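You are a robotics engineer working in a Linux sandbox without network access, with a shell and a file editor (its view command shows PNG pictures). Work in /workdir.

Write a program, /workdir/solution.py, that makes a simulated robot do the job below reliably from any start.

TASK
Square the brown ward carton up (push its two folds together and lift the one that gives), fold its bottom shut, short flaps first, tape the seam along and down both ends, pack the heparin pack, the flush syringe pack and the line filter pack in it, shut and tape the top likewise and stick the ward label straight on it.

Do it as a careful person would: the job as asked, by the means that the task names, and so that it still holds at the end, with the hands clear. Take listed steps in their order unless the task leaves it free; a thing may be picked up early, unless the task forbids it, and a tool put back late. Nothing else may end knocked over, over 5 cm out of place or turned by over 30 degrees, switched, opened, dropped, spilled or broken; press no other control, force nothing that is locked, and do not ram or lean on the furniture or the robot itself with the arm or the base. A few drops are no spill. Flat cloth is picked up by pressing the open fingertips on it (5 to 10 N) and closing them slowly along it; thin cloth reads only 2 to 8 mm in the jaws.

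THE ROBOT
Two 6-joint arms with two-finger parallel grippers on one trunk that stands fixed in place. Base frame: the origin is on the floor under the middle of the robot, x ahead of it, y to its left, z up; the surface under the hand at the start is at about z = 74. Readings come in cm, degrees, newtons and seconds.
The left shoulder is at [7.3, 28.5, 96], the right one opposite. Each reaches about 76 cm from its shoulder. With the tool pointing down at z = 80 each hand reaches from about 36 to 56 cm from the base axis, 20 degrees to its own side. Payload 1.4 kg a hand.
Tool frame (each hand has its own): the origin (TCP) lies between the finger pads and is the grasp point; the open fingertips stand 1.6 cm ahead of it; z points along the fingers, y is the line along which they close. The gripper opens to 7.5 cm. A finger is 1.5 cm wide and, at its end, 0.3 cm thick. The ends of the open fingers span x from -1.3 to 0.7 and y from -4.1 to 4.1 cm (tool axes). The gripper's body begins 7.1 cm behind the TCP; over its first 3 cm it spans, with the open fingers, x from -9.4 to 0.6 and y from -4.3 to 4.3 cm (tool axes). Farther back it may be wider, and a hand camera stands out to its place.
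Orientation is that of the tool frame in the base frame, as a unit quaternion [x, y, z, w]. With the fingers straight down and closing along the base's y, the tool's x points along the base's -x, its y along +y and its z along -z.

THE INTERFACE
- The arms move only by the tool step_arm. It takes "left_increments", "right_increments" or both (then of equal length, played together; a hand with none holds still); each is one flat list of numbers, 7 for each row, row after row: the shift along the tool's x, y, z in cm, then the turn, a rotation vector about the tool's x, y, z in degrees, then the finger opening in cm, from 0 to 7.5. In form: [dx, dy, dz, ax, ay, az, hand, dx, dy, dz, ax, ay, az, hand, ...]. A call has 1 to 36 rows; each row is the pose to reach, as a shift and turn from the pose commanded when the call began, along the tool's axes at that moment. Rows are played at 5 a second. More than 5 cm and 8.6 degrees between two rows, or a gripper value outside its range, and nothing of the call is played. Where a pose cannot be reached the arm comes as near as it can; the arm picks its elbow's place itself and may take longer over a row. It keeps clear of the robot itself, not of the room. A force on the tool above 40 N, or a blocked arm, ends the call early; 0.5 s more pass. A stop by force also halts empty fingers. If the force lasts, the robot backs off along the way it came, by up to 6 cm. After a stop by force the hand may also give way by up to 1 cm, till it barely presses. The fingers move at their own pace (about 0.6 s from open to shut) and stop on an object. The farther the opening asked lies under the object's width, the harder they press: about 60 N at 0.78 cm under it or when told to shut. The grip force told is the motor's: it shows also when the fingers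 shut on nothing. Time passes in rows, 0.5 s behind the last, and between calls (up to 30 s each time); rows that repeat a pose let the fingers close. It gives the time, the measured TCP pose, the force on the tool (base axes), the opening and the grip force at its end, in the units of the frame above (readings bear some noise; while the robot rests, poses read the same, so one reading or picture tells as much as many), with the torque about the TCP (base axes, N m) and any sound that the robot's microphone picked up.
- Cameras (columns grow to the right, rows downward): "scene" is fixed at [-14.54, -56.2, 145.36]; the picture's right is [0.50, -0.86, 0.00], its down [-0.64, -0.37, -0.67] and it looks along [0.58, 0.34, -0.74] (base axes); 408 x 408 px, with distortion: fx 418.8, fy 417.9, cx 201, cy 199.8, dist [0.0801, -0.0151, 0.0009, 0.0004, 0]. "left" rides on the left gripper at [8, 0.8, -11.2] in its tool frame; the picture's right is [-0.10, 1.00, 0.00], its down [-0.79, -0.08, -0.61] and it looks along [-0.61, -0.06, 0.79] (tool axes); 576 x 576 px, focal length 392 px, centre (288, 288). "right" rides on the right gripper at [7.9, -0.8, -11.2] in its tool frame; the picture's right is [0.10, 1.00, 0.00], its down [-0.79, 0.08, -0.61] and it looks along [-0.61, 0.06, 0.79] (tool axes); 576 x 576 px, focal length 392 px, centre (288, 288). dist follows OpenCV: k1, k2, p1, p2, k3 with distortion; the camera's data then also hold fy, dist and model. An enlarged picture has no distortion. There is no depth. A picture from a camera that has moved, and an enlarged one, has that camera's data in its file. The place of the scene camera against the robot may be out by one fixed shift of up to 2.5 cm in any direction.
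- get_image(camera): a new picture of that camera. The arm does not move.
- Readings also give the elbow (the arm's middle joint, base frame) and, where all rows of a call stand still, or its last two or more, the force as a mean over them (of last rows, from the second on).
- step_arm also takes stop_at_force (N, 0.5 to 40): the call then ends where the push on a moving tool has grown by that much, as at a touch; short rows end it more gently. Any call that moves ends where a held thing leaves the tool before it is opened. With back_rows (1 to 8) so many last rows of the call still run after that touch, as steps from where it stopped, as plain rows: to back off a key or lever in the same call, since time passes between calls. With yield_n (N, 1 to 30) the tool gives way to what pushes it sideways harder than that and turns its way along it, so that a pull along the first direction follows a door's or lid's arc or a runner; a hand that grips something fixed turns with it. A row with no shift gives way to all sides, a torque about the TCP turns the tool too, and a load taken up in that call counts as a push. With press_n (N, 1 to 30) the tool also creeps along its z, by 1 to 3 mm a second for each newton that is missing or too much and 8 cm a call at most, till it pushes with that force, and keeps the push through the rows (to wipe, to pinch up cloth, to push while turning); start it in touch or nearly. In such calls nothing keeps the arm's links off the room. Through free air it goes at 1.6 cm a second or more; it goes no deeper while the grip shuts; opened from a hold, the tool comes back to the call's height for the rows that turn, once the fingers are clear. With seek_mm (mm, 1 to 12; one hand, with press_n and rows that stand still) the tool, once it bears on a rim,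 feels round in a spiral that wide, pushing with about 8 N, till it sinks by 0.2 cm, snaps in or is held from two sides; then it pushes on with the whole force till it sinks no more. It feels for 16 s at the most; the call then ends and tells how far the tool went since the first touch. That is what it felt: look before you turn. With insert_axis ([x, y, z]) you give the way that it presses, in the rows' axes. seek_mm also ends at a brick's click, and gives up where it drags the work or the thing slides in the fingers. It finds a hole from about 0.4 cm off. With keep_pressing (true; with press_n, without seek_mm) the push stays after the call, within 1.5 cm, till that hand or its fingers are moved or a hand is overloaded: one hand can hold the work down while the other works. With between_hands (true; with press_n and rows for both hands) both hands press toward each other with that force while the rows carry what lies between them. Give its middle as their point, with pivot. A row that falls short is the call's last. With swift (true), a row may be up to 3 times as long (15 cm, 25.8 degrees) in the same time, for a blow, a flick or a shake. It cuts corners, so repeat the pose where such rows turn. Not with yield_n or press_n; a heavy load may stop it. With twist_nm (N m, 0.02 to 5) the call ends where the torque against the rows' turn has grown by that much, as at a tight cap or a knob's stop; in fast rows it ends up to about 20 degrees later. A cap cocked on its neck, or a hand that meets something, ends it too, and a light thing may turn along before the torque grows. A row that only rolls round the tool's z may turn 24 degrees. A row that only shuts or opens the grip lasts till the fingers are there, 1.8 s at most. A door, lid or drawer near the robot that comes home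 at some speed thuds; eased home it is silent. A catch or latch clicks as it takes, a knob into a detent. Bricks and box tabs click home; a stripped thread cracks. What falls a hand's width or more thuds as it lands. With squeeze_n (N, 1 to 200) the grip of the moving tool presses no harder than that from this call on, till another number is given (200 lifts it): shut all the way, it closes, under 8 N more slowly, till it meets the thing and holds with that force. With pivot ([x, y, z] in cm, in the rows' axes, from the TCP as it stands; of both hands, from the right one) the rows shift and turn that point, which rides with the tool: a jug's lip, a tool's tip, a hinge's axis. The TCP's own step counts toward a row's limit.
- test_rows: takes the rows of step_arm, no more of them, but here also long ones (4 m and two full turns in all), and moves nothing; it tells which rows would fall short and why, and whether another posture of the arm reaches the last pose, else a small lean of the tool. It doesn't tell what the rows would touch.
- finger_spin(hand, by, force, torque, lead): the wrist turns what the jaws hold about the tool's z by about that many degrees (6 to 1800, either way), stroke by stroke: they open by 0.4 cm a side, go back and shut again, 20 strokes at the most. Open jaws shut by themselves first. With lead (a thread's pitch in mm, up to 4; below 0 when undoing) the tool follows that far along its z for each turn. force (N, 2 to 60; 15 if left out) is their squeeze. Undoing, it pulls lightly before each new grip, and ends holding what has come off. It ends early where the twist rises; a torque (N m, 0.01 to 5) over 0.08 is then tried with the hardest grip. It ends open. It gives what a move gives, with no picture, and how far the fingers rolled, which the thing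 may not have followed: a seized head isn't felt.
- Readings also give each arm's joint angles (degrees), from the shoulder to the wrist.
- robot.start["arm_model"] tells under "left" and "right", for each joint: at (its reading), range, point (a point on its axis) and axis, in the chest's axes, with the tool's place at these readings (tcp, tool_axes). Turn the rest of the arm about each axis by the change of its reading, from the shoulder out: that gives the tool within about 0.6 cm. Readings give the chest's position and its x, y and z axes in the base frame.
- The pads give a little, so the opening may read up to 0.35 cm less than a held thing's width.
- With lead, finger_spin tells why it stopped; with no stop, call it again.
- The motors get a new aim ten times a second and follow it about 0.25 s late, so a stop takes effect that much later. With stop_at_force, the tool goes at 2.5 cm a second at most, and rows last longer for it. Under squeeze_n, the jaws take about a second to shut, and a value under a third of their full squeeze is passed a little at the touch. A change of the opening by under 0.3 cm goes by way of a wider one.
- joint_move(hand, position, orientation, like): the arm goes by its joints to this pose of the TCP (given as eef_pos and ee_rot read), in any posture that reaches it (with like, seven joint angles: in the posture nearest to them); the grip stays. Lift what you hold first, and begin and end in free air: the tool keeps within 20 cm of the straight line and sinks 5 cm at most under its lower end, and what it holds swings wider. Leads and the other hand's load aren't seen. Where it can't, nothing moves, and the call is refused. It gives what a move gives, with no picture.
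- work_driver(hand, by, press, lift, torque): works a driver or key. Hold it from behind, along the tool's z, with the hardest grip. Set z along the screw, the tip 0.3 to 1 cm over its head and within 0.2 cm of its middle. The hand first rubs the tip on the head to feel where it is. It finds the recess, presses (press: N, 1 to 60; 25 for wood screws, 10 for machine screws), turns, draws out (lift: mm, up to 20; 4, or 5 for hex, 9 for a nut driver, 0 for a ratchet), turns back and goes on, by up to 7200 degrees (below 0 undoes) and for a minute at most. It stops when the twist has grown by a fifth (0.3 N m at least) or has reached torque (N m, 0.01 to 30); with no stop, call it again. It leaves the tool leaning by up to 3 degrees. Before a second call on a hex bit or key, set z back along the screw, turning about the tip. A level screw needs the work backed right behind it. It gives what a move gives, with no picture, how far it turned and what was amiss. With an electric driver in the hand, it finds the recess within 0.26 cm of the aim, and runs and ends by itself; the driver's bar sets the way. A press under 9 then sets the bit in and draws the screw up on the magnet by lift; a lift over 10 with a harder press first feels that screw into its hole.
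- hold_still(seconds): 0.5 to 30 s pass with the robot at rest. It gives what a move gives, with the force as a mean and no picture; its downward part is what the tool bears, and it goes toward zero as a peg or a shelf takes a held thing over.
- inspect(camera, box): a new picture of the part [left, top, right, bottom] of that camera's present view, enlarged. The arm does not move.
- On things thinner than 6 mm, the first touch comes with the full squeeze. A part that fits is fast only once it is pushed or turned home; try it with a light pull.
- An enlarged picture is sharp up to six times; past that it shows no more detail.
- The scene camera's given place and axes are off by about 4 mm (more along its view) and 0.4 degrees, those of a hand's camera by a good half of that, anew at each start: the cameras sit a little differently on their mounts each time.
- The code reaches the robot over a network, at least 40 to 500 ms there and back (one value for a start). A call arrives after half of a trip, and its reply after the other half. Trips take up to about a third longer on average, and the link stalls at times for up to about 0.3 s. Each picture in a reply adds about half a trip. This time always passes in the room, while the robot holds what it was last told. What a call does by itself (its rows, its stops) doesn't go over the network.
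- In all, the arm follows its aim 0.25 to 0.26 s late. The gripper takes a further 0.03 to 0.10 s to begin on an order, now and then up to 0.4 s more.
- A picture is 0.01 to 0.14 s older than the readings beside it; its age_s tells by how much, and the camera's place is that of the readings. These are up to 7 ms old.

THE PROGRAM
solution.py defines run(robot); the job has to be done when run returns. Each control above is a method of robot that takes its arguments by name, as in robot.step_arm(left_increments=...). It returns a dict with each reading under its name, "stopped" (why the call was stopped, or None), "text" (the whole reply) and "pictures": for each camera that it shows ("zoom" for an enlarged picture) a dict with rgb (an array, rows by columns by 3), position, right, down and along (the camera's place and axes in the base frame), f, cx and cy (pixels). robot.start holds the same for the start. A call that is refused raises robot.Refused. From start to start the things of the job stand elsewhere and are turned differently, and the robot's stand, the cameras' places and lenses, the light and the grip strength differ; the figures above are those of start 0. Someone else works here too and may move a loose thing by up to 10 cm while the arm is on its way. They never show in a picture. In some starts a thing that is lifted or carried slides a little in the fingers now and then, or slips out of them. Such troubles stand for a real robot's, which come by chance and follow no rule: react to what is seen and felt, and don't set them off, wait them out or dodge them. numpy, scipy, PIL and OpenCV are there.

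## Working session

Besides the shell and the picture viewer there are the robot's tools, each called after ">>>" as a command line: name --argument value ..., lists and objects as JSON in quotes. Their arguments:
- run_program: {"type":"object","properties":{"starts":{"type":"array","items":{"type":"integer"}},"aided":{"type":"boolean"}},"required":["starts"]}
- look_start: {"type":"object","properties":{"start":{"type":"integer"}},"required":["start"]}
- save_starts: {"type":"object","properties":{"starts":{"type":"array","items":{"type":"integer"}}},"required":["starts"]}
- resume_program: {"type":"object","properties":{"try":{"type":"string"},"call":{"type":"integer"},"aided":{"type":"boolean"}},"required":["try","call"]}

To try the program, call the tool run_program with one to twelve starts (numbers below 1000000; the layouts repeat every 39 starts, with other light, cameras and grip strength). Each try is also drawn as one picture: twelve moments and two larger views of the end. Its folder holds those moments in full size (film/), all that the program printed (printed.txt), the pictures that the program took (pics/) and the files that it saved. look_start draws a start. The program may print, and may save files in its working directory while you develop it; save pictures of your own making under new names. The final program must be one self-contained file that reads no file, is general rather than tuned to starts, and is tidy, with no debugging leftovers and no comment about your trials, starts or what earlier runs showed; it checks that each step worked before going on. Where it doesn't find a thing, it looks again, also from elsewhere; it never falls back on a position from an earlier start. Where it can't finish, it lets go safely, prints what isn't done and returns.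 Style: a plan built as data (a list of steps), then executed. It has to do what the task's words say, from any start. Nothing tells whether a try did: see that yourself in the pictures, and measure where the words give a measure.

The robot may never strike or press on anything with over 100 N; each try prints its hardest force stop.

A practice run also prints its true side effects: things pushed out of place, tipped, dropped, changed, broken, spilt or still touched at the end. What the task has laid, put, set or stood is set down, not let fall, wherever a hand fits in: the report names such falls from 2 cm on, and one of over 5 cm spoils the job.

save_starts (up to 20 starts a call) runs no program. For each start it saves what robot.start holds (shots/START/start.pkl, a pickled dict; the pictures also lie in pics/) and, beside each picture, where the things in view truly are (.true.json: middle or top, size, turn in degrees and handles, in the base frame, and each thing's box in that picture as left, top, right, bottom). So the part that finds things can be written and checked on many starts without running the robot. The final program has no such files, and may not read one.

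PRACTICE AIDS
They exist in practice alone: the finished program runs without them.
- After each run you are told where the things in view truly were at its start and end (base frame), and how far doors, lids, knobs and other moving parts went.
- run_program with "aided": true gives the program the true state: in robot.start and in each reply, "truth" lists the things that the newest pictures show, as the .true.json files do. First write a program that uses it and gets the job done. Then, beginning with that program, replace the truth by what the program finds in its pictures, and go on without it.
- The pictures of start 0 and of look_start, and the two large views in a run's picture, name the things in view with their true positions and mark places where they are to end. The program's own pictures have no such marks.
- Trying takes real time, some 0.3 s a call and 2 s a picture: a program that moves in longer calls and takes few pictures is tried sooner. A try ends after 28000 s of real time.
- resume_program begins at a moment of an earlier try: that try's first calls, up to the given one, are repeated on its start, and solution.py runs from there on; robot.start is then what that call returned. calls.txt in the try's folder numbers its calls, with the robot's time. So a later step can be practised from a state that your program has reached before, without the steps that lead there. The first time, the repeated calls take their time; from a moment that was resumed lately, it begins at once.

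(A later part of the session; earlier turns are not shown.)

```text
614 Trouble while trying to tape the top: stopped in row 9 (right hand): the held thing left the tool; the commanded pose is now the measured one
629 Trouble while trying to tape the top: there is no way to slide the tape gun
637 Trouble while trying to tape the top: there is no way to slide the tape gun
645 Trouble while trying to tape the top: there is no way to slide the tape gun
646 Not done: tape the top; stick the label on; put the tape gun back; clear the hands

start 1038: the program ran to its end; ended at 1573 s after 758 calls; force stops 0; side effects: wc label is still touched; picture: runs/101_start1038/film.png
truly, at the start (base frame, cm): brown ward carton middle [34.3, -22.3, 74.2], turned -142.0 degrees; heparin pack middle [44.3, 4.0, 76.1], turned 35.0 degrees; brown ward carton inside top [31.4, -18.6, 81.8], turned -142.0 degrees; flush syringe pack middle [54.1, -7.2, 75.8], turned 84.0 degrees; line filter pack middle [55.8, 9.6, 76.0], turned 172.0 degrees; ward label middle [72.1, -22.7, 81.5], turned -109.0 degrees; brown ward carton back wall middle [22.6, -31.6, 75.1], turned to 178.0 degrees (shut 90.0, open 0.0); brown ward carton left bottom flap middle [31.6, -13.3, 74.8], turned to 0.0 degrees (shut 90.0, open 0.0); brown ward carton back top flap middle [28.3, -38.8, 75.1], turned to 0.0 degrees (shut 90.0, open 0.0); brown ward carton back bottom flap middle [16.9, -24.5, 75.1], turned to 0.0 degrees (shut 90.0, open 0.0); brown ward carton front bottom flap middle [28.7, -15.2, 74.2], turned to 0.0 degrees (shut 90.0, open 0.0); brown ward carton left wall middle [37.1, -20.1, 74.8], turned to 2.0 degrees (shut 90.0, open 0.0); brown ward carton front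 top flap middle [40.0, -29.5, 74.2], turned to 0.0 degrees (shut 90.0, open 0.0); brown ward carton left top flap middle [42.5, -27.0, 74.8], turned to 0.0 degrees (shut 90.0, open 0.0); red tape gun middle [10.3, -51.4, 76.9], turned -16.0 degrees; carton leaflet middle [58.6, -54.3, 87.3], turned -139.0 degrees
truly, at the end (base frame, cm): brown ward carton middle [47.7, -18.8, 79.5], turned -55.0 degrees; ward label middle [18.0, -46.7, 90.9], turned 121.0 degrees; red tape gun middle [12.9, -53.4, 76.9], turned -16.0 degrees; brown ward carton back wall middle [35.2, -27.7, 79.5], turned to 90.3 degrees (shut 90.0, open 0.0); brown ward carton back top flap middle [38.3, -25.5, 84.8], turned to 89.9 degrees (shut 90.0, open 0.0); blue band vial middle [0.2, -68.1, 77.5], turned -165.0 degrees; brown ward carton right top flap middle [45.7, -29.3, 84.4], turned to 89.9 degrees (shut 90.0, open 0.0); green band vial middle [5.7, -73.6, 77.5], turned -125.0 degrees; brown ward carton left top flap middle [37.2, -17.3, 84.4], turned to 89.9 degrees (shut 90.0, open 0.0); brown ward carton right wall middle [47.9, -32.4, 79.5], turned to 89.7 degrees (shut 90.0, open 0.0); brown ward carton front top flap middle [44.6, -21.0, 84.8], turned to 90.2 degrees (shut 90.0, open 0.0); brown ward carton left wall middle [34.9, -14.2, 79.5], turned to 89.7 degrees (shut 90.0, open 0.0); carton leaflet middle [58.6, -54.3, 87.3], turned -139.0 degrees
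truly, parts that move: brown ward carton back wall turns from 90 (shut) to 0 (open) degrees: 178 at the start, 45 to 178 on the way, 90.3 at the end; brown ward carton left bottom flap turns from 90 (shut) to 0 (open) degrees: 0 at the start, -45.2 to 150.2 on the way, 89.7 at the end; brown ward carton back top flap turns from 90 (shut) to 0 (open) degrees: 0 at the start, -1.6 to 90.4 on the way, 89.9 at the end; brown ward carton back bottom flap turns from 90 (shut) to 0 (open) degrees: 0 at the start, -1.5 to 90.4 on the way, 90 at the end; brown ward carton front bottom flap turns from 90 (shut) to 0 (open) degrees: 0 at the start, 0 to 90.4 on the way, 90 at the end; brown ward carton left wall turns from 90 (shut) to 0 (open) degrees: 2 at the start, 2 to 135 on the way, 89.7 at the end; brown ward carton front top flap turns from 90 (shut) to 0 (open) degrees: 0 at the start, -1.7 to 90.4 on the way, 90.2 at the end; brown ward carton left top flap turns from 90 (shut) to 0 (open) degrees: 0 at the start, -1.4 to 135.4 on the way, 89.9 at the end
660 Trouble while trying to stick the label on: no room for the left hand (arm)
688 Trouble while trying to stick the label on: the ward label is nowhere to be seen
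712 Trouble while trying to stick the label on: the ward label is nowhere to be seen
735 Trouble while trying to stick the label on: the ward label is nowhere to be seen
758 Trouble while trying to stick the label on: the ward label is nowhere to be seen
758 Not done: stick the label on; put the tape gun back; clear the hands

start 1039: the program ran to its end; ended at 1461 s after 745 calls; force stops 0; side effects: none; picture: runs/101_start1039/film.png
truly, at the start (base frame, cm): brown ward carton middle [29.7, -30.7, 74.2], turned -122.0 degrees; heparin pack middle [34.0, -4.2, 76.1], turned -126.0 degrees; brown ward carton inside top [25.7, -28.2, 81.8], turned -122.0 degrees; flush syringe pack middle [50.7, -3.8, 75.8], turned 31.0 degrees; line filter pack middle [54.1, -23.6, 76.0], turned 146.0 degrees; ward label middle [59.8, -8.6, 81.5], turned -135.0 degrees; brown ward carton back wall middle [21.8, -43.4, 75.1], turned to 178.0 degrees (shut 90.0, open 0.0); brown ward carton back top flap middle [29.6, -48.3, 75.1], turned to 0.0 degrees (shut 90.0, open 0.0); brown ward carton front top flap middle [37.5, -35.5, 74.2], turned to 0.0 degrees (shut 90.0, open 0.0); brown ward carton left wall middle [31.5, -27.7, 74.8], turned to 2.0 degrees (shut 90.0, open 0.0); brown ward carton left top flap middle [39.0, -32.3, 74.8], turned to 0.0 degrees (shut 90.0, open 0.0); brown ward carton right wall middle [19.9, -46.5, 74.4], turned to 2.0 degrees (shut 90.0, open 0.0); brown ward carton right top flap middle [27.4, -51.0, 74.4], turned to -0.0 degrees (shut 90.0, open 0.0); brown ward carton back bottom flap middle [14.0, -38.6, 75.1], turned to 0.0 degrees (shut 90.0, open 0.0); brown ward carton front bottom flap middle [21.9, -25.9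, 74.2], turned to 0.0 degrees (shut 90.0, open 0.0); brown ward carton left bottom flap middle [24.1, -23.1, 74.8], turned to 0.0 degrees (shut 90.0, open 0.0)
truly, at the end (base frame, cm): brown ward carton middle [46.7, -18.2, 79.5], turned -56.0 degrees; ward label middle [38.2, -24.0, 85.0], turned -144.0 degrees; red tape gun middle [5.2, -60.1, 76.9], turned -18.0 degrees; brown ward carton back wall middle [34.0, -26.9, 79.5], turned to 90.3 degrees (shut 90.0, open 0.0); brown ward carton back top flap middle [37.2, -24.7, 84.8], turned to 90.3 degrees (shut 90.0, open 0.0); brown ward carton right wall middle [46.6, -31.8, 79.5], turned to 89.7 degrees (shut 90.0, open 0.0); brown ward carton front top flap middle [43.5, -20.3, 84.8], turned to 90.2 degrees (shut 90.0, open 0.0); green band vial middle [-4.9, -77.1, 77.5], turned -125.0 degrees; carton leaflet middle [57.7, -50.6, 87.3], turned -137.0 degrees
truly, parts that move: brown ward carton back wall turns from 90 (shut) to 0 (open) degrees: 178 at the start, 45 to 178 on the way, 90.3 at the end; brown ward carton back top flap turns from 90 (shut) to 0 (open) degrees: 0 at the start, -3.8 to 90.4 on the way, 90.3 at the end; brown ward carton front top flap turns from 90 (shut) to 0 (open) degrees: 0 at the start, -1.1 to 90.4 on the way, 90.2 at the end; brown ward carton left wall turns from 90 (shut) to 0 (open) degrees: 2 at the start, 2 to 135 on the way, 89.7 at the end; brown ward carton left top flap turns from 90 (shut) to 0 (open) degrees: 0 at the start, 0 to 135.3 on the way, 90 at the end; brown ward carton right wall turns from 90 (shut) to 0 (open) degrees: 2 at the start, 2 to 135 on the way, 89.7 at the end; brown ward carton right top flap turns from 90 (shut) to 0 (open) degrees: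 -0 at the start, -0 to 136.6 on the way, 90 at the end; brown ward carton back bottom flap turns from 90 (shut) to 0 (open) degrees: 0 at the start, -2.1 to 90.4 on the way, 90 at the end
745 The carton is packed, taped and labelled.

start 1040: the program ran to its end; ended at 1720 s after 768 calls; force stops 0; side effects: none; picture: runs/101_start1040/film.png
truly, at the start (base frame, cm): brown ward carton middle [44.0, -22.0, 74.2], turned -142.0 degrees; heparin pack middle [56.4, 9.6, 76.1], turned -4.0 degrees; brown ward carton inside top [41.1, -18.3, 81.8], turned -142.0 degrees; flush syringe pack middle [66.0, 2.4, 75.8], turned 68.0 degrees; line filter pack middle [52.4, -2.7, 76.0], turned 129.0 degrees; ward label middle [77.3, -9.2, 81.5], turned -148.0 degrees; brown ward carton back bottom flap middle [26.6, -23.9, 75.1], turned to 0.0 degrees (shut 90.0, open 0.0); brown ward carton front bottom flap middle [38.4, -14.8, 74.2], turned to 0.0 degrees (shut 90.0, open 0.0); brown ward carton back wall middle [32.1, -31.1, 75.1], turned to 178.0 degrees (shut 90.0, open 0.0); brown ward carton left bottom flap middle [41.4, -12.9, 74.8], turned to 0.0 degrees (shut 90.0, open 0.0); brown ward carton left wall middle [46.8, -19.8, 74.8], turned to 2.0 degrees (shut 90.0, open 0.0); brown ward carton back top flap middle [37.7, -38.4, 75.1], turned to 0.0 degrees (shut 90.0, open 0.0); brown ward carton right top flap middle [34.7, -40.2, 74.4], turned to -0.0 degrees (shut 90.0, open 0.0); brown ward carton left top flap middle [52.1, -26.8, 74.8], turned to 0.0 degrees (shut 90.0, open 0.0); red tape gun middle [16.4, -50.6, 76.9], turned -22.0 degrees
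truly, at the end (base frame, cm): brown ward carton middle [47.5, -20.2, 79.5], turned -59.0 degrees; ward label middle [43.2, -22.3, 85.0], turned -144.0 degrees; red tape gun middle [16.6, -50.6, 76.9], turned -22.0 degrees; yellow band vial middle [1.8, -62.6, 77.5], turned -105.0 degrees; red band vial middle [-3.8, -57.1, 77.5], turned -145.0 degrees; blue band vial middle [7.3, -68.1, 77.5], turned -165.0 degrees; brown ward carton back wall middle [34.4, -28.4, 79.5], turned to 90.6 degrees (shut 90.0, open 0.0); brown ward carton back top flap middle [37.7, -26.4, 84.8], turned to 90.1 degrees (shut 90.0, open 0.0); green band vial middle [12.8, -73.6, 77.5], turned -125.0 degrees; green vial adapter middle [-10.8, -64.8, 75.7], turned 45.0 degrees; brown ward carton left top flap middle [37.1, -18.0, 84.4], turned to 89.9 degrees (shut 90.0, open 0.0); brown ward carton front top flap middle [44.2, -22.2, 84.8], turned to 90.2 degrees (shut 90.0, open 0.0); brown ward carton left wall middle [35.1, -14.8, 79.5], turned to 89.4 degrees (shut 90.0, open 0.0); blue vial adapter middle [-15.8, -69.8, 75.7], turned 45.0 degrees
truly, parts that move: brown ward carton back bottom flap turns from 90 (shut) to 0 (open) degrees: 0 at the start, -1.5 to 90.4 on the way, 90 at the end; brown ward carton front bottom flap turns from 90 (shut) to 0 (open) degrees: 0 at the start, 0 to 90.4 on the way, 90 at the end; brown ward carton back wall turns from 90 (shut) to 0 (open) degrees: 178 at the start, 45 to 178 on the way, 90.6 at the end; brown ward carton left bottom flap turns from 90 (shut) to 0 (open) degrees: 0 at the start, -45.2 to 144.7 on the way, 89.7 at the end; brown ward carton left wall turns from 90 (shut) to 0 (open) degrees: 2 at the start, 2 to 135 on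 the way, 89.4 at the end; brown ward carton back top flap turns from 90 (shut) to 0 (open) degrees: 0 at the start, -1.9 to 90.4 on the way, 90.1 at the end; brown ward carton right top flap turns from 90 (shut) to 0 (open) degrees: -0 at the start, -0 to 133.6 on the way, 89.9 at the end; brown ward carton left top flap turns from 90 (shut) to 0 (open) degrees: 0 at the start, 0 to 135.2 on the way, 89.9 at the end
768 The carton is packed, taped and labelled.

start 1041: the program ran to its end; ended at 1583 s after 756 calls; force stops 0; side effects: none; picture: runs/101_start1041/film.png
truly, at the start (base frame, cm): heparin pack middle [48.9, -6.4, 76.1], turned -54.0 degrees; brown ward carton inside top [45.3, -25.2, 81.8], turned -142.0 degrees; flush syringe pack middle [58.8, -11.5, 75.8], turned -139.0 degrees; line filter pack middle [62.5, -18.8, 76.0], turned -136.0 degrees; ward label middle [77.5, -25.9, 81.5], turned -135.0 degrees; brown ward carton back bottom flap middle [30.7, -30.9, 75.1], turned to 0.0 degrees (shut 90.0, open 0.0); brown ward carton back wall middle [36.3, -38.1, 75.1], turned to 178.0 degrees (shut 90.0, open 0.0); brown ward carton front bottom flap middle [42.6, -21.7, 74.2], turned to 0.0 degrees (shut 90.0, open 0.0); brown ward carton left bottom flap middle [45.6, -19.9, 74.8], turned to 0.0 degrees (shut 90.0, open 0.0); brown ward carton back top flap middle [41.9, -45.3, 75.1], turned to 0.0 degrees (shut 90.0, open 0.0); brown ward carton left wall middle [51.0, -26.8, 74.8], turned to 2.0 degrees (shut 90.0, open 0.0); brown ward carton front top flap middle [53.8, -36.1, 74.2], turned to 0.0 degrees (shut 90.0, open 0.0); brown ward carton left top flap middle [56.3, -33.7, 74.8], turned to 0.0 degrees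 (shut 90.0, open 0.0); red tape gun middle [22.2, -58.8, 76.9], turned -48.0 degrees
truly, at the end (base frame, cm): brown ward carton middle [50.5, -20.0, 79.5], turned -56.0 degrees; ward label middle [40.7, -24.1, 85.0], turned -146.0 degrees; red tape gun middle [22.2, -58.4, 76.9], turned -48.0 degrees; brown ward carton back wall middle [37.8, -28.6, 79.5], turned to 90.4 degrees (shut 90.0, open 0.0); brown ward carton back top flap middle [40.9, -26.5, 84.8], turned to 90.3 degrees (shut 90.0, open 0.0); red band vial middle [-3.8, -64.1, 77.5], turned -145.0 degrees; yellow band vial middle [1.8, -69.7, 77.5], turned -105.0 degrees; blue band vial middle [7.3, -75.2, 77.5], turned -165.0 degrees; brown ward carton right top flap middle [48.2, -30.4, 84.4], turned to 90.0 degrees (shut 90.0, open 0.0); brown ward carton left top flap middle [40.0, -18.1, 84.4], turned to 90.0 degrees (shut 90.0, open 0.0); brown ward carton right wall middle [50.3, -33.6, 79.5], turned to 89.6 degrees (shut 90.0, open 0.0); green band vial middle [12.8, -80.7, 77.5], turned -125.0 degrees; brown ward carton front top flap middle [47.3, -22.1, 84.8], turned to 90.2 degrees (shut 90.0, open 0.0); brown ward carton left wall middle [37.9, -15.0, 79.5], turned to 89.6 degrees (shut 90.0, open 0.0); green vial adapter middle [-10.8, -71.9, 75.7], turned 45.0 degrees
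truly, parts that move: brown ward carton back bottom flap turns from 90 (shut) to 0 (open) degrees: 0 at the start, -1.5 to 90.3 on the way, 90 at the end; brown ward carton back wall turns from 90 (shut) to 0 (open) degrees: 178 at the start, 45 to 178 on the way, 90.4 at the end; brown ward carton front bottom flap turns from 90 (shut) to 0 (open) degrees: 0 at the start, 0 to 90.4 on the way, 90 at the end; brown ward carton left bottom flap turns from 90 (shut) to 0 (open) degrees: 0 at the start, -46.7 to 150.7 on the way, 89.7 at the end; brown ward carton back top flap turns from 90 (shut) to 0 (open) degrees: 0 at the start, -1.6 to 90.4 on the way, 90.3 at the end; brown ward carton left wall turns from 90 (shut) to 0 (open) degrees: 2 at the start, 2 to 135 on the way, 89.6 at the end; brown ward carton front top flap turns from 90 (shut) to 0 (open) degrees: 0 at the start, -1.6 to 90.4 on the way, 90.2 at the end; brown ward carton left top flap turns from 90 (shut) to 0 (open) degrees: 0 at the start, -0.4 to 135.4 on the way, 90 at the end
756 The carton is packed, taped and labelled.

start 1042: the program ran to its end; ended at 1758 s after 713 calls; force stops 0; side effects: none; picture: runs/101_start1042/film.png
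truly, at the start (base frame, cm): brown ward carton middle [34.1, -24.3, 74.2], turned -148.0 degrees; heparin pack middle [61.1, 2.1, 76.1], turned 62.0 degrees; brown ward carton inside top [31.6, -20.3, 81.8], turned -148.0 degrees; flush syringe pack middle [55.1, -16.0, 75.8], turned 30.0 degrees; line filter pack middle [48.0, -1.9, 76.0], turned 132.0 degrees; ward label middle [73.0, -13.7, 81.5], turned -153.0 degrees; brown ward carton back wall middle [21.4, -32.2, 75.1], turned to 178.0 degrees (shut 90.0, open 0.0); brown ward carton back top flap middle [26.2, -39.9, 75.1], turned to 0.0 degrees (shut 90.0, open 0.0); brown ward carton back bottom flap middle [16.6, -24.4, 75.1], turned to 0.0 degrees (shut 90.0, open 0.0); brown ward carton left wall middle [37.1, -22.5, 74.8], turned to 2.0 degrees (shut 90.0, open 0.0); brown ward carton front top flap middle [38.9, -32.1, 74.2], turned to 0.0 degrees (shut 90.0, open 0.0); brown ward carton front bottom flap middle [29.3, -16.5, 74.2], turned to 0.0 degrees (shut 90.0, open 0.0); brown ward carton left top flap middle [41.7, -29.9, 74.8], turned to 0.0 degrees (shut 90.0, open 0.0); brown ward carton left bottom flap middle [32.5, -15.0, 74.8], turned to 0.0 degrees (shut 90.0, open 0.0); red tape gun middle [11.0, -54.2, 76.9], turned -28.0 degrees; carton leaflet middle [54.9, -52.1, 87.3], turned -134.0 degrees
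truly, at the end (base frame, cm): brown ward carton middle [48.9, -19.1, 79.5], turned -57.0 degrees; ward label middle [40.1, -24.7, 85.0], turned -144.0 degrees; red tape gun middle [11.0, -53.6, 76.9], turned -27.0 degrees; yellow band vial middle [-5.3, -62.6, 77.5], turned -105.0 degrees; blue band vial middle [0.2, -68.1, 77.5], turned -165.0 degrees; brown ward carton back wall middle [36.1, -27.5, 79.5], turned to 90.2 degrees (shut 90.0, open 0.0); green band vial middle [5.7, -73.6, 77.5], turned -125.0 degrees; brown ward carton back top flap middle [39.3, -25.5, 84.8], turned to 90.3 degrees (shut 90.0, open 0.0); brown ward carton right top flap middle [46.5, -29.5, 84.4], turned to 90.0 degrees (shut 90.0, open 0.0); brown ward carton left top flap middle [38.5, -17.2, 84.4], turned to 90.0 degrees (shut 90.0, open 0.0); brown ward carton right wall middle [48.6, -32.7, 79.5], turned to 89.8 degrees (shut 90.0, open 0.0); brown ward carton front top flap middle [45.7, -21.2, 84.8], turned to 90.2 degrees (shut 90.0, open 0.0); carton leaflet middle [54.9, -52.1, 87.3], turned -134.0 degrees; brown ward carton left wall middle [36.4, -14.0, 79.5], turned to 89.8 degrees (shut 90.0, open 0.0)
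truly, parts that move: brown ward carton back wall turns from 90 (shut) to 0 (open) degrees: 178 at the start, 45 to 178 on the way, 90.2 at the end; brown ward carton back top flap turns from 90 (shut) to 0 (open) degrees: 0 at the start, -2.4 to 90.3 on the way, 90.3 at the end; brown ward carton back bottom flap turns from 90 (shut) to 0 (open) degrees: 0 at the start, 0 to 90.3 on the way, 90 at the end; brown ward carton left wall turns from 90 (shut) to 0 (open) degrees: 2 at the start, 2 to 135 on the way, 89.8 at the end; brown ward carton front top flap turns from 90 (shut) to 0 (open) degrees: 0 at the start, -2.3 to 90.3 on the way, 90.2 at the end; brown ward carton front bottom flap turns from 90 (shut) to 0 (open) degrees: 0 at the start, 0 to 90.3 on the way, 90 at the end; brown ward carton left top flap turns from 90 (shut) to 0 (open) degrees: 0 at the start, -1.3 to 135.4 on the way, 90 at the end; brown ward carton left bottom flap turns from 90 (shut) to 0 (open) degrees: 0 at the start, -45.9 to 149.1 on the way, 89.7 at the end
713 The carton is packed, taped and labelled.

start 1043: the program ran to its end; ended at 1480 s after 734 calls; force stops 0; side effects: none; picture: runs/101_start1043/film.png
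truly, at the start (base frame, cm): heparin pack middle [37.8, -8.6, 76.1], turned 130.0 degrees; brown ward carton inside top [32.9, -24.4, 81.8], turned -135.0 degrees; flush syringe pack middle [59.8, -6.7, 75.8], turned -74.0 degrees; line filter pack middle [60.1, -24.3, 76.0], turned 6.0 degrees; ward label middle [70.1, -17.8, 81.5], turned -135.0 degrees; brown ward carton back bottom flap middle [19.1, -31.9, 75.1], turned to 0.0 degrees (shut 90.0, open 0.0); brown ward carton front bottom flap middle [29.7, -21.3, 74.2], turned to 0.0 degrees (shut 90.0, open 0.0); brown ward carton back wall middle [25.6, -38.3, 75.1], turned to 178.0 degrees (shut 90.0, open 0.0); brown ward carton left bottom flap middle [32.5, -19.1, 74.8], turned to 0.0 degrees (shut 90.0, open 0.0); brown ward carton left wall middle [38.7, -25.2, 74.8], turned to 2.0 degrees (shut 90.0, open 0.0); brown ward carton right wall middle [23.1, -40.8, 74.4], turned to 2.0 degrees (shut 90.0, open 0.0); brown ward carton back top flap middle [32.1, -44.8, 75.1], turned to 0.0 degrees (shut 90.0, open 0.0); brown ward carton front top flap middle [42.7, -34.2, 74.2], turned to 0.0 degrees (shut 90.0, open 0.0); brown ward carton left top flap middle [44.9, -31.4, 74.8], turned to 0.0 degrees (shut 90.0, open 0.0); brown ward carton right top flap middle [29.3, -47.0, 74.4], turned to -0.0 degrees (shut 90.0, open 0.0); red tape gun middle [9.5, -59.2, 76.9], turned -35.0 degrees
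truly, at the end (base frame, cm): ward label middle [45.7, -23.2, 85.0], turned -145.0 degrees; red tape gun middle [10.0, -59.2, 76.9], turned -35.0 degrees; brown ward carton back wall middle [36.7, -28.7, 79.5], turned to 90.2 degrees (shut 90.0, open 0.0); brown ward carton back top flap middle [39.8, -26.4, 84.8], turned to 90.1 degrees (shut 90.0, open 0.0); brown ward carton left top flap middle [38.7, -18.2, 84.4], turned to 90.0 degrees (shut 90.0, open 0.0); blue band vial middle [0.2, -75.2, 77.5], turned -165.0 degrees; green band vial middle [5.7, -80.7, 77.5], turned -125.0 degrees; brown ward carton left wall middle [36.5, -15.1, 79.5], turned to 89.8 degrees (shut 90.0, open 0.0)
truly, parts that move: brown ward carton back bottom flap turns from 90 (shut) to 0 (open) degrees: 0 at the start, -1.5 to 90.4 on the way, 90 at the end; brown ward carton front bottom flap turns from 90 (shut) to 0 (open) degrees: 0 at the start, 0 to 90.3 on the way, 90 at the end; brown ward carton back wall turns from 90 (shut) to 0 (open) degrees: 178 at the start, 45 to 178 on the way, 90.2 at the end; brown ward carton left bottom flap turns from 90 (shut) to 0 (open) degrees: 0 at the start, -45.9 to 151.7 on the way, 89.7 at the end; brown ward carton left wall turns from 90 (shut) to 0 (open) degrees: 2 at the start, 2 to 135 on the way, 89.8 at the end; brown ward carton right wall turns from 90 (shut) to 0 (open) degrees: 2 at the start, 2 to 135 on the way, 89.8 at the end; brown ward carton back top flap turns from 90 (shut) to 0 (open) degrees: 0 at the start, -1.8 to 90.4 on the way, 90.1 at the end; brown ward carton front top flap turns from 90 (shut) to 0 (open) degrees: 0 at the start, -1.4 to 90.3 on the way, 90.3 at the end
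656 Trouble while trying to tape the top: stopped in row 33 (right hand): the held thing left the tool; the commanded pose is now the measured one
734 The carton is packed, taped and labelled.
```

```bash
cd /workdir; cp solution.py old/sol_101.py; awk '/== 14 /{f=1} f' runs/101_start1038/log.txt | cut -c1-200 | head -40; echo; echo ======; awk '/== 13 /{f=1} f' runs/101_start1036/log.txt | cut -c1-200 | grep -v "heard: rip'" | head -50; echo =====; grep -n -A3 "slide tape\|stage" runs/101_start1026/log.txt | cut -c1-250 | grep -v carton | head -50
```

```text
== 14 tape #623 194s cpu 64 
   carton [ 41.1 -24.2 124.5  -0.1  90.   90.   90.   89.9] 277 0.95 
   label way right (10, 30, -90) (10, 15, -90) [0.  2.8 0.6] 90.0 -0.1 0.5
   label way right (10, 30, -90) (10, 15, -90) [ 0.  -2.8  0.6] 90.0 -0.1 0.1
   label way right (10, 30, -90) (10, 15, -90) [1.5 2.8 0.6] 90.0 -0.3 0.8
   label way right (10, 30, -90) (10, 15, -90) [ 1.5 -2.8  0.6] 90.0 -0.3 0.2
   label way right (10, 30, -90) (10, 15, -90) [-1.5  2.8  0.6] 90.0 -0.4 0.5
   label way right (10, 30, -90) (10, 15, -90) [-1.5 -2.8  0.6] 90.0 -0.4 0.0
   label way right (10, 30, -90) (10, 15, -90) [0.  1.5 0.6] 90.0 -0.8 0.5
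   label way right (10, 30, -90) (10, 15, -90) [ 0.  -1.5  0.6] 90.0 -0.8 0.2
   label way right (10, 30, -90) (10, 15, -90) [1.5 1.5 0.6] 90.0 -1.0 0.7
   label way right (10, 30, -90) (10, 15, -90) [ 1.5 -1.5  0.6] 90.0 -1.0 0.4
   label way right (10, 30, -90) (10, 15, -90) [-1.5  1.5  0.6] 90.0 -1.1 0.4
   label way right (10, 30, -90) (10, 15, -90) [-1.5 -1.5  0.6] 90.0 -1.1 0.2
   label at [  70.25  -24.07 -109.9 ] 
#638 label pinched 0.03 None
#641 label peeled 0.03 None
   label seen [  1.47   2.71  90.83  40.97 -23.67 123.03] [1.97 0.53 8.33] 12 0.63 
   label seen [  1.47   2.5   92.7   41.02 -23.91 127.77] [1.96 0.45 5.08] 17 0.59 
   label seen [ -0.61   2.43  94.5   41.47 -24.25 123.47] [0.33 0.14 2.02] 49 0.92 
   label seen [  0.61   2.5   89.35  40.97 -23.38 124.75] [0.8  0.28 4.19] 26 0.93 
Trouble while trying to stick the label on: no room for the left hand (arm)
TROUBLE 660 Trouble ['stick_label:2630', 'lay_label:2606', 'hold_down:1759', 'choose:544']
   carton [ 40.9 -23.9 124.4  -0.2  84.3  86.6  84.8  87.5] 275 0.97 
   carton [ 40.9 -23.9 124.5  -0.2  84.3  86.6  84.8  87.5] 273 0.96 
   label way right (10, 30, -90) (10, 15, -90) [ 0.  -2.8  0.6] 90.0 -0.3 0.2
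   label way right (10, 30, -90) (10, 24, -90) [0.  2.8 0.6] 90.0 -0.4 0.4
   label way right (10, 30, -90) (10, 15, -90) [ 1.5 -2.8  0.6] 90.0 -0.4 0.3
   label way right (50, 30, 90) (50, 33, 90) [-1.5 -2.8  0.6] 90.0 -0.5 1.0
Trouble while trying to stick the label on: the ward label is nowhere to be seen
TROUBLE 688 Trouble ['stick_label:2629', 'peel_label:2531', 'locate:1201']
   carton [ 41.  -24.  124.4  -0.2  83.6  85.9  84.1  87. ] 271 0.98 
   carton [ 40.9 -24.  124.4  -0.2  83.6  85.9  84.1  87. ] 268 0.97 
   label way right (10, 30, -90) (10, 15, -90) [ 0.  -2.8  0.6] 90.0 -0.3 0.1
   label way right (10, 30, -90) (10, 24, -90) [0.  2.8 0.6] 90.0 -0.4 0.4
   label way right (10, 30, -90) (10, 15, -90) [ 1.5 -2.8  0.6] 90.0 -0.5 0.2
   label way right (50, 30, 90) (50, 33, 90) [-1.5 -2.8  0.6] 90.0 -0.6 1.0
Trouble while trying to stick the label on: the ward label is nowhere to be seen
TROUBLE 712 Trouble ['stick_label:2629', 'peel_label:2531', 'locate:1201']
   carton [ 40.9 -24.1 124.4  -0.3  83.6  85.3  83.6  87.2] 269 0.97 

======
== 13 fold_long_flaps #574 58s cpu 63 
#578 carried
   carton [ 43.1 -25.  124.5   0.5  79.9  41.6  83.6  43.1] 234 0.96 
   take tape gun -0.01
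Trouble while trying to tape the top: the tape gun has slipped from the fingers
TROUBLE 590 Slip ['tape:2078', 'fetch_gun:1965', 'take:1824', 'keep_hold:1832']
   carton [ 43.2 -25.  124.6   0.5  74.2  41.1  83.7  42.7] 252 0.92 
   fallen right [ 35.9 -49.1  17.    0.    0. ] 923 0.92 [None, None, None]
   fallen right [ 35.9 -49.1  17.    0.    0. ] 1762 0.9 [None, None, None]
   fallen right [ 35.8 -49.   17.    0.    0. ] 2372 0.89 [None, None, None]
   take tape gun -0.03
Trouble while trying to tape the top: stopped in row 9 (right hand): the held thing left the tool; the commanded pose is now the measured one
TROUBLE 614 Slip ['tape:2078', 'fetch_gun:1966', 'travel:597', 'play:378']
   carton [ 43.2 -25.  124.6   0.4  71.1  41.1  83.6  42.8] 257 0.97 
   fallen right [ 24.4 -55.9  26.    0.    0. ] 827 0.88 [None, None, None]
   fallen right [ 24.4 -56.2  28.    0.    0. ] 1613 0.87 [None, None, None]
   fallen right [ 24.3 -56.1  28.    0.    0. ] 2337 0.9 [None, None, None]
Trouble while trying to tape the top: there is no way to slide the tape gun
TROUBLE 629 Trouble ['tape:2078', 'fetch_gun:1964', 'stage_gun:1887', 'shift_until:1333']
   carton [ 43.2 -25.1 124.6   0.3  71.4  41.2  83.6  43. ] 260 0.97 
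Trouble while trying to tape the top: there is no way to slide the tape gun
TROUBLE 637 Trouble ['tape:2078', 'fetch_gun:1964', 'stage_gun:1887', 'shift_until:1333']
   carton [ 43.2 -25.  124.6   0.3  69.6  41.   83.2  42.8] 263 0.97 
Trouble while trying to tape the top: there is no way to slide the tape gun
TROUBLE 645 Trouble ['tape:2078', 'fetch_gun:1964', 'stage_gun:1887', 'shift_until:1333']
Not done: tape the top; stick the label on; put the tape gun back; clear the hands
=====
23:   slide tape gun right [  4.7  -48.33] [  4.7  -52.83] 0 room 1.8
24:   touch 0.2 0.08 1   touch 0.5 0.4 1   touch 0.8 0.59 21   stage [  5. -48. -36.] [  4. -53. -29.] [ 16. -57. -29.]
25-   take tape gun -0.02
26:== 2 stage_gun #130 45s cpu 27 
27-#134 pinched far [ 0. -2.  6.] [ 0.    0.34 -0.94]
28-#136 twisted 54
--
183:   slide tape gun right [  4.68 -53.3 ] [  4.89 -48.41] -6 room 2.4
184:   touch 0.2 0.36 1   touch 0.5 0.52 9   touch 0.8 0.57 20   slide tape gun right [  8.37 -55.53] [  4.89 -48.41] -116 room 1.8
185:   slide tape gun right [  9.22 -55.09] [  4.89 -48.41] -133 room 1.8
186-   touch 0.2 0.15 14   touch 0.5 0.33 25   touch 0.8 0.43 28Trouble while trying to put the tape gun back: the tape gun does not slide back to its place
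187-TROUBLE 772 Trouble ['return_gun:1923']
--
190:   slide tape gun right [  4.28 -53.45] [  4.89 -48.41] -8 room 2.5
191:   slide tape gun right [  8.76 -58.57] [  4.89 -48.41] -122 room 1.8
192:   slide tape gun right [  4.11 -54.02] [  4.89 -48.41] -18 room 3.6
193-Trouble while trying to put the tape gun back: the tape gun does not slide back to its place
194-TROUBLE 803 Trouble ['return_gun:1923']
196:   slide tape gun right [  4.69 -54.21] [  4.89 -48.41] -7 room 2.4
197:   slide tape gun right [  9.35 -58.66] [  4.89 -48.41] -129 room 1.8
198:   slide tape gun right [  4.26 -53.68] [  4.89 -48.41] -10 room 2.6
199-Trouble while trying to put the tape gun back: the tape gun does not slide back to its place
200-TROUBLE 820 Trouble ['return_gun:1923']
202:   slide tape gun right [  4.6  -54.32] [  4.89 -48.41] -7 room 2.4
203:   slide tape gun right [  8.97 -58.82] [  4.89 -48.41] -124 room 1.8
204:   slide tape gun right [  4.25 -53.74] [  4.89 -48.41] -9 room 2.5
205-Trouble while trying to put the tape gun back: the tape gun does not slide back to its place
206-TROUBLE 836 Trouble ['return_gun:1923']
208:   slide tape gun right [  4.7  -54.44] [  4.89 -48.41] -7 room 2.4
209:   slide tape gun right [  9.39 -58.8 ] [  4.89 -48.41] -130 room 1.8
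210:   slide tape gun right [  4.15 -54.1 ] [  4.89 -48.41] -14 room 3.0
211-Trouble while trying to put the tape gun back: the tape gun does not slide back to its place
212-TROUBLE 852 Trouble ['return_gun:1923']
213-Not done: put the tape gun back; clear the hands
```

```bash
cd /workdir && cat src/c_room.py; cat src/j_upright.py; grep -n "def hold_down" -A32 src/i_fold.py src/h_square.py | cut -d- -f3- | head -60
```

```text
# ---------------------------------------------------------------- keeping clear of things

def pointing(azimuth, pitch, roll=0):
    """Tool axes for fingers that point this far below the horizon; without roll the camera hangs under them."""
    return axes(heading(azimuth, -pitch), x=heading(azimuth, -pitch - 90)) @ turn(Z * roll)


def radial(hand, point):
    return bearing(point - shoulder(hand))


def post(hand, azimuth, reach, height, pitch, roll=0):
    return Pose(shoulder(hand) * [1, 1, 0] + heading(azimuth) * reach + Z * height, pointing(azimuth, pitch, roll))


def postures(hand, point, swings, pitches, rolls=(0,), pitch=None):
    """Tool axes for work at a point, each with a cost for how far it is from the plainest."""
    pitch = np.mean(pitches) if pitch is None else pitch
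    return [(abs(a) * 0.008 + abs(p - pitch) * 0.015 + abs(r) * 0.004, pointing(radial(hand, point) + a, p, r))
            for a, p, r in product(swings, pitches, rolls)]


EMPTY = np.zeros((0, 4))


class Mover(Arms):
    """Chooses postures and ways that keep clear of the boxes in self.things."""

    def __init__(self, robot):
        super().__init__(robot)
        self.things, self.load, self.sag = {}, {hand: EMPTY for hand in SIDE}, 0

    def home(self, hand):
        """Where a hand rests: drawn in, and turned as far to its own side as the room allows."""
        poses = [post(hand, azimuth, 20, 98, 96) for azimuth in ((-10, -24, -38) if hand == 'left' else (-60,))]
        wall = self.things.get('left wall')
        return next((pose for pose in poses if wall and Obstacles({'wall': wall}).nearest(arm_balls(hand, pose, OPEN))[0] > 6), poses[-1])

    def resting(self, hand):
        return arm_balls(hand, self.home(hand), OPEN)

    def balls(self, hand, pose=None, opening=None, q=None):
        pose, opening = pose or self.command[hand], self.opening[hand] if opening is None else opening
        opening = self.width(hand) if len(self.load[hand]) else opening
        return np.vstack([arm_balls(hand, pose, opening, q), carried(pose - Z * self.sag, self.load[hand])])

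    def gauge(self, hand, opening=None, skip=(), other=None, extra=(), apart=1):
        """A function that gives the least clearance (cm) of the arm at some poses, and what limits it.

        Five degrees to a joint's end count as 1 cm, and so do 2.5 cm to the other arm beyond what they are to keep apart."""
        obstacles = Obstacles({**TRUNK, **self.things, **dict(extra), 'table': Box(Pose(Z * (TABLE - 10)), (400, 400, 20))}, skip)
        other = self.balls(OTHER[hand]) if other is None else other

        def room(poses, floor=-99):
            angles, least = [], (99, '')
            for pose in poses:
                q, margin = inverse(hand, pose)
                angles.append(q)
                least = min(least, (margin / 5, 'reach'))
                if least[0] <= floor:
                    return least
            for pose, q in zip(poses, angles):
                balls = self.balls(hand, pose, opening, q)
                least = min(least, obstacles.nearest(balls), (99 if 'arm' in skip else (between(balls, other) - apart) / 2.5, 'arm'))
                if least[0] <= floor:
                    break
            return least
        return room

    def best(self, hand, choices, poses, enough=2.5, **options):
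        """Of (cost, choice) pairs the one whose poses have the most room for their cost: (score, choice, room, limit)."""
        best, gauge = (-99, None, -99, 'reach'), self.gauge(hand, **options)
        for cost, choice in sorted(choices, key=lambda pair: pair[0]):
            if enough - cost <= best[0]:
                break
            room, limit = gauge(poses(choice), best[0] + cost)
            score = min(room, enough, 4 * room - 1.5) - cost
            if score > best[0]:
                best = score, choice, room, limit
        return best

    def too_close(self, hand, poses, opening):
        """Asks the robot about poses near the other arm. If it refuses them, returns the gap that they leave."""
        opening, other = self.opening[hand] if opening is None else opening, self.balls(OTHER[hand])
        gaps = [between(arm_balls(hand, pose, opening), other) for pose in poses]
        rows = [(self.for_motors(hand, pose), opening) for pose, gap in zip(poses, gaps) if gap < 9]
        if rows and 'other arm' in self.call('test_rows', **{hand + '_increments': self.increments(hand, rows[::1 + len(rows) // 36])})['text']:
            return max(min(gaps), 0.1)
        return None

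    def choose(self, hand, choices, poses, **options):
        apart = 1
        for _ in range(6):
            _, choice, room, limit = self.best(hand, choices, poses, apart=apart, **options)
            if room < 0.1:
                break
            refused = 'other' not in options and 'arm' not in options.get('skip', ()) and self.too_close(hand, poses(choice), options.get('opening'))
            if not refused:
                return choice
            apart = refused + 0.5
        raise Trouble('no room for the %s hand (%s)' % (hand, limit))

    def route(self, hand, goal, opening=None, skip=()):
        """A path to the goal that keeps clear of everything."""
        start, opening = self.command[hand], self.opening[hand] if opening is None else opening
        gauge = self.gauge(hand, opening, skip)
        ends = [(pose.p, gauge([pose])[0] - 0.3) for pose in (start, goal)]
        want = np.clip(min(room for _, room in ends), 1.2, 2.5)

        def clearance(poses, floor):
            """Near its ends a way may be as tight as they are."""
            least = 99
            for pose in poses:
                room = gauge([pose])[0]
                if room < min(there + 0.2 * max(0, np.linalg.norm(pose.p - end) - 2) for end, there in ends):
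                    least = min(least, room)
                if least <= floor:
                    break
            return least

        def raised(pose, up, back):
            return pose + (Z * up - pose.R[:, 2] * back)

        lifts = [(0, 0), (5, 0), (0, 6), (6, 6), (12, 0), (12, 8), (20, 6)]
        ways = [(sum(a) + sum(b), [raised(p, *lift) for p, lift in ((start, a), (goal, b)) if any(lift)]) for a in lifts for b in lifts]
        ways = [way for _, way in sorted(ways, key=lambda pair: pair[0])]
        middle = (inverse(hand, start)[0] + inverse(hand, goal)[0]) / 2
        spread = np.random.default_rng(0).normal(size=(150, 6)) * [20, 25, 25, 25, 20, 30]
        for k, q in enumerate(np.clip(middle + spread, LIMITS[:, 0] + 15, LIMITS[:, 1] - 15)):
            way = ways[k % 25]
            ways.append(way[:1] + [forward(hand, q)[0]] + way[1:])
        best, score = None, 0.3
        for way in ways:
            if clearance(way, score) <= score:
                continue
            try:
                path = self.swing(hand, *way, goal, opening=opening)
            except Trouble:
                continue
            room = clearance([pose for pose, _ in path], score)
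            if room > score and not self.too_close(hand, [pose for pose, _ in path], opening):
                best, score = path, room
            if score >= want:
                break
        if best is None:
            raise Trouble('no free way for the %s hand (%s)' % (hand, gauge([start, goal])[1]))
        return [(start, opening)] * (5 if opening < self.opening[hand] - 1 else 0) + best

    def travel(self, hand, goal, opening=None, skip=()):
        self.lag[hand] = Pose()
        self.take_stock(hand)
        if max(self.command[hand].gap(goal)) < 0.5 and opening in (None, self.opening[hand]):
            return
        self.play({hand: self.route(hand, goal, opening, skip)})

    def arrive(self, hand, goal, opening=None, skip=()):
        self.travel(hand, goal, opening, skip)
        self.settle(hand)

    def rest(self, *hands):
        for hand in hands:
            self.travel(hand, self.home(hand))


# ---------------------------------------------------------------- a tape gun that has fallen

PLATE = Box(level(4.3, -2.3, 0.15, -11), (20.5, 5.5, 0.3))
LIES = [(0, 0), (0, 180), (-10, 90), (-10, 270), (40, 270)]  # the pitch and roll in which it may come to rest
LOOSE = 10  # a squeeze in which the gun swings by its weight
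GUN_CORNERS = np.vstack([box.corners() for _, box in SHAPES[GUN]] + [PLATE.corners()])


def lying_gun(x, y, yaw, pitch, roll):
    """The frame of a gun that lies any way up, with its roll over x, y."""
    frame = placing(np.array([x, y, 0]), turn(Z * yaw) @ turn(Y * pitch) @ turn(X * roll), HUB - Z * 2.5)
    return frame + Z * (TABLE - frame.at(GUN_CORNERS)[:, 2].min())


def gun_as_seen(frame, eye):
    """The gun's parts that face the eye, the nearer ones last."""
    *body, (colour, hub) = parts_of(GUN, frame)
    along, _, side = frame.local(eye)
    behind = [(colour, Drum(hub.pose @ Pose(Z * -4.9), hub.size)), ('steel', Box(frame @ PLATE.pose, PLATE.size))]
    return (body if along > 0 else body[1:] + body[:1]) + [(colour, hub)] * int(side > HUB[2]) + behind * int(side < 0)


def search_gun(views, starts):
    """The lie that explains the pictures best, the evidence for it, and the share of its pixels that agree."""
    covers = [Cover([view], ['red', 'dark', 'tape', 'steel']) for view in views]

    def sums(lie):
        frame = lying_gun(*lie)
        return np.sum([cover.sums(gun_as_seen(frame, view.eye.p)) for cover, view in zip(covers, views)], axis=0)

    def score(lie):
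        return sums(lie)[0] - 3 * abs(wrap(lie[4], 90)) - (0.1 + 3 * abs(cos(lie[4]))) * abs(lie[3] + 2)

    tries = sorted((climb(score, start, (2.5, 2.5, 15, 10, 0), 1) for start in starts), key=lambda pair: -pair[0])[:6]
    _, lie = max((climb(score, start, (1.2, 1.2, 8, 6, 6), 3) for _, start in tries), key=lambda pair: pair[0])
    total, area = sums(lie)
    return lie, total, 0.5 + 0.5 * total / max(1, area)


def handle_grips(roll):
    """The grips from above on the handle of a gun that is rolled over this far."""
    down, body = turn(X * -roll) @ -Z, Obstacles({'plate': PLATE, 'roll': SHAPES[GUN][3][1]})
    grips = [Pose([x, -1.75, 2.9], axes(down * cos(lean) + X * sin(lean), x=X * s))
             for x in ((-12.5,) if roll == -180 else (-7.5, -9)) for lean in range(-45, 46, 15) for s in (1, -1)]
    return [grip for grip in grips if min(body.nearest(carried(grip @ Pose(Z * -back), hand_balls(opening)))[0]
                                          for back in (0, 2, 4) for opening in (HANDLE, 6)) > 0.6]


def way_up(frame, grip, roll):
    """The hand's poses as it lifts the gun; one that lies upside down, till it hangs from the loose fingers."""
    start, azimuth = frame @ grip, radial('right', frame.p)
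    if roll != -180:
        return [start + Z * 11 - heading(azimuth) * 3]
    top = post('right', azimuth, 42, TABLE + 33, 62 if grip.R[1, 1] > 0 else 35)
    return [start.toward(top, 0.5), top]


def hanging(grip):
    """The grip that this one has turned into once the gun hangs."""
    return Pose(grip.p, axes(heading(0, 40 if grip.R[1, 1] > 0 else -43), y=grip.R[:, 1]))


def way_down(end, grip, roll):
    """The hand's poses as it sets the gun down; a hanging one, nose first."""
    if roll != -180:
        return [end @ grip + Z * 5, end @ grip]
    poses = [end.turned(end.R[:, 1] * angle, end.at(15.3, 0, 0)) @ hanging(grip) for angle in (52, 39, 26, 13, 0)]
    last = end @ Pose(grip.p, axes(heading(0, -65), y=grip.R[:, 1]))
    return [poses[0] + Z * 5] + [Pose(pose.p, poses[0].toward(last, k / 4).R) for k, pose in enumerate(poses)]


class Retriever(Taper):
    def find_fallen_gun(self):
        """Looks for the gun round about where it fell, and then straight at it. Returns how it lies."""
        carton = self.carton.frame if self.carton else foot(self.places['flat carton'])
        walls = Obstacles(self.desk.boxes)
        sights = [('right', self.middle(GUN)), ('right', carton.at(-22, 10, -12)), ('right', foot(self.gun_home).at(15, 0, 0)),
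                  ('left', carton.at(0, -18, -12)), ('right', carton.at(-20, -10, -12)), ('left', carton.at(18, 0, -12))]
        self.put(GUN, None)
        for hand, target in sights:
            views, lies = [], []
            for distance, pitch in ((50, 65), (42, 70), (32, 55)):
                try:
                    views = views[-1:] + [view.beside(self.screens()) for view in self.watch(hand, target, distance, pitch)]
                except Trouble:
                    break
                seeds = [spot for spot, area in blobs(views[-1:], 'tape', 6) if area > 6 and walls.nearest(np.r_[spot, 0][None])[0] > 0]
                if not seeds:
                    break
                lie, total, share = search_gun(views, lies + [(*seed[:2], yaw, *rest) for seed in seeds[:3] for yaw in range(0, 360, 30) for rest in LIES])
                print('   fallen', hand, lie.round(1), round(total), round(share, 2), [LOG['T'].get('red tape gun', {}).get(k) for k in ('centre', 'yaw', 'tilt')])  #dev
                target, lies = lying_gun(*lie).at(0, 0, 2.9), [lie]
                self.put(GUN, lying_gun(*lie) if total > 80 and share > 0.65 else None)
                if distance < 40 and total > 300 and share > 0.65:
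                    self.rest('left')
                    return lie
            self.rest(hand)
        self.put(GUN, self.gun_home)
        raise Trouble('the tape gun is nowhere to be seen')

    def righting(self, lie):
        """The best grip to right the gun by, and the frame to let it go in, so that it settles on its plate."""
        frame, roll = lying_gun(*lie), wrap(90 * round(lie[4] / 90))
        gauge, fixed = self.gauge('right', 6, (GUN, 'table', 'arm')), Obstacles({**self.things, **TRUNK}, (GUN,))
        ends = [(np.hypot(x, y) * 0.03 + abs(yaw) * 0.005,
                 lying_gun(*foot(self.gun_home).at(x, y, 0)[:2], self.gun_home[2] + yaw, 0, 35 * sin(roll)))
                for x, y, yaw in product(range(6, 37, 6), range(-6, 19, 6), range(-180, 180, 20))]
        ends = [(cost + max(0, 4 - gap) * 0.8, end) for cost, end in ends for gap in [fixed.nearest(carried(end, BALLS[GUN]))[0]] if gap > 1]
        best = -99, None
        for grip in handle_grips(roll):
            keys = self.grip_keys(frame, grip) + way_up(frame, grip, roll)
            first, angles = gauge(keys)[0], inverse('right', keys[-1])[0]
            if first > 0.3:
                choices = [(cost + 0.015 * abs(inverse('right', way_down(end, grip, roll)[0])[0] - angles).max(), end) for cost, end in ends]
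                score, end, room, _ = self.best('right', choices, lambda end: way_down(end, grip, roll), opening=6, skip=(GUN, 'table', 'arm'))
                if room > 0.6 and score + min(first, 2) > best[0]:
                    best = score + min(first, 2), (grip, end, roll)
        return best[1]

    def right_gun(self, lie, grip, end, roll):
        self.arrive('right', self.grip_keys(lying_gun(*lie), grip)[1], 6)
        frame = lying_gun(*search_gun([view.beside(self.screens()) for view in self.look('right')], [lie])[0])
        hangs, (above, *down) = roll == -180, way_down(end, grip, roll)
        if not self.take(GUN, grip, 6, HANDLE, Z, LOOSE if hangs else 200, frame):
            return
        insist(self.move, 'right', way_up(frame, grip, roll)[-1], speed=1.2, spin=4)
        if hangs:
            self.grip('right', 0)
            self.hold, self.lying = hanging(grip), end.turned(end.R[:, 1] * 30, end.at(15.3, 0, 0))
            self.load['right'] = carried(self.hold.inverse(), BALLS[GUN])
        self.keep_hold()
        self.travel('right', above)
        if hangs:
            self.move('right', down[0] + Z, speed=0.8)
            self.grip('right', 0, LOOSE)
            for pose in down[1:]:
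                insist(self.move, 'right', pose, speed=1)
            self.hold = end.inverse() @ down[-1]
        self.lay(GUN, end, 6)

    def drag_gun(self, lie):
        """Draws the gun into the open under a fingertip."""
        frame, fixed = lying_gun(*lie), Obstacles(self.things, (GUN,))
        top = np.r_[lie[:2], max(box.corners()[:, 2].max() for colour, box in parts_of(GUN, frame)[3:])]
        middle = foot(self.gun_home).at(22, 6, 0)

        def worth(way):
            room = min(fixed.nearest(carried(frame + way * far, BALLS[GUN]))[0] + 3 - far / 4 for far in (6, 12))
            return min(room, 1) + 2 * bool(self.righting(lie + np.r_[way[:2] * 12, ZERO])) + way @ unit(middle - top)

        way = max(map(heading, range(0, 360, 30)), key=worth)
        R = self.choose('right', postures('right', top, (-30, -15, 0, 15, 30), (48, 54, 66, 80)),
                        lambda R: [placing(top + way * far + Z, R, TIP) for far in (0, 12)], opening=0, skip=(GUN,))
        pose = placing(top, R, TIP)
        self.arrive('right', pose + Z * 2.5, 0)
        pose -= Z * (self.touch('right', pose + Z * 1.2, -Z) - 1.2)
        self.move('right', *[pushing('right', pose + way * far, (way * 0.35 - Z) * 9) for far in (0, 12)], speed=1.2, rows=2)
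        self.move('right', pose + way * 12 + Z * 5, speed=1.5)
        self.put(GUN, frame + way * 12)

    def retrieve_gun(self):
        """Finds a gun that has fallen, and gets it to lie on its plate again."""
        for _ in range(7):
            lie = self.find_fallen_gun()
            if abs(wrap(lie[4])) < 45:
                self.put(GUN, self.places[GUN])
                return self.locate(GUN, 'right', self.look('right'))
            way = self.righting(lie)
            print('   righting', way and (way[0].p, way[0].R[:, 2], way[1].p, way[1].yaw))  #dev
            if way:
                self.right_gun(lie, *way)
            else:
                self.drag_gun(lie)
        raise Trouble('the tape gun could not be laid on its plate')
src/i_fold.py:146:    def hold_down(self, hand, spots, force, **options):
        """A hand's shut fingertips press on the carton, at one of these spots. Returns their pose."""
        pose = self.choose(hand, self.presses(hand, spots), lambda pose: [pose], opening=0, enough=1.5, **options) - Z * 1.2
        frame = self.carton.frame  #dev
        print('   hold', frame.local(pose.at(TIP)), frame.R.T @ pose.R[:, 2], self.gauge(hand, 0, **options)([pose + Z * 1.2]))  #dev
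        self.travel(hand, pose + Z * 2.5 - pose.R[:, 2] * 1.5, 0)
        self.settle(hand, tries=1)
        self.move(hand, pose + Z * 0.5, speed=0.8)
        with suppress(Trouble):
            self.move(hand, pushing(hand, pose, force), speed=0.8)
        return pose

    def let_go(self, hand, pose):
        self.move(hand, pose + Z, pose + Z * 2.5 - pose.R[:, 2] * 3, speed=1.2)
```

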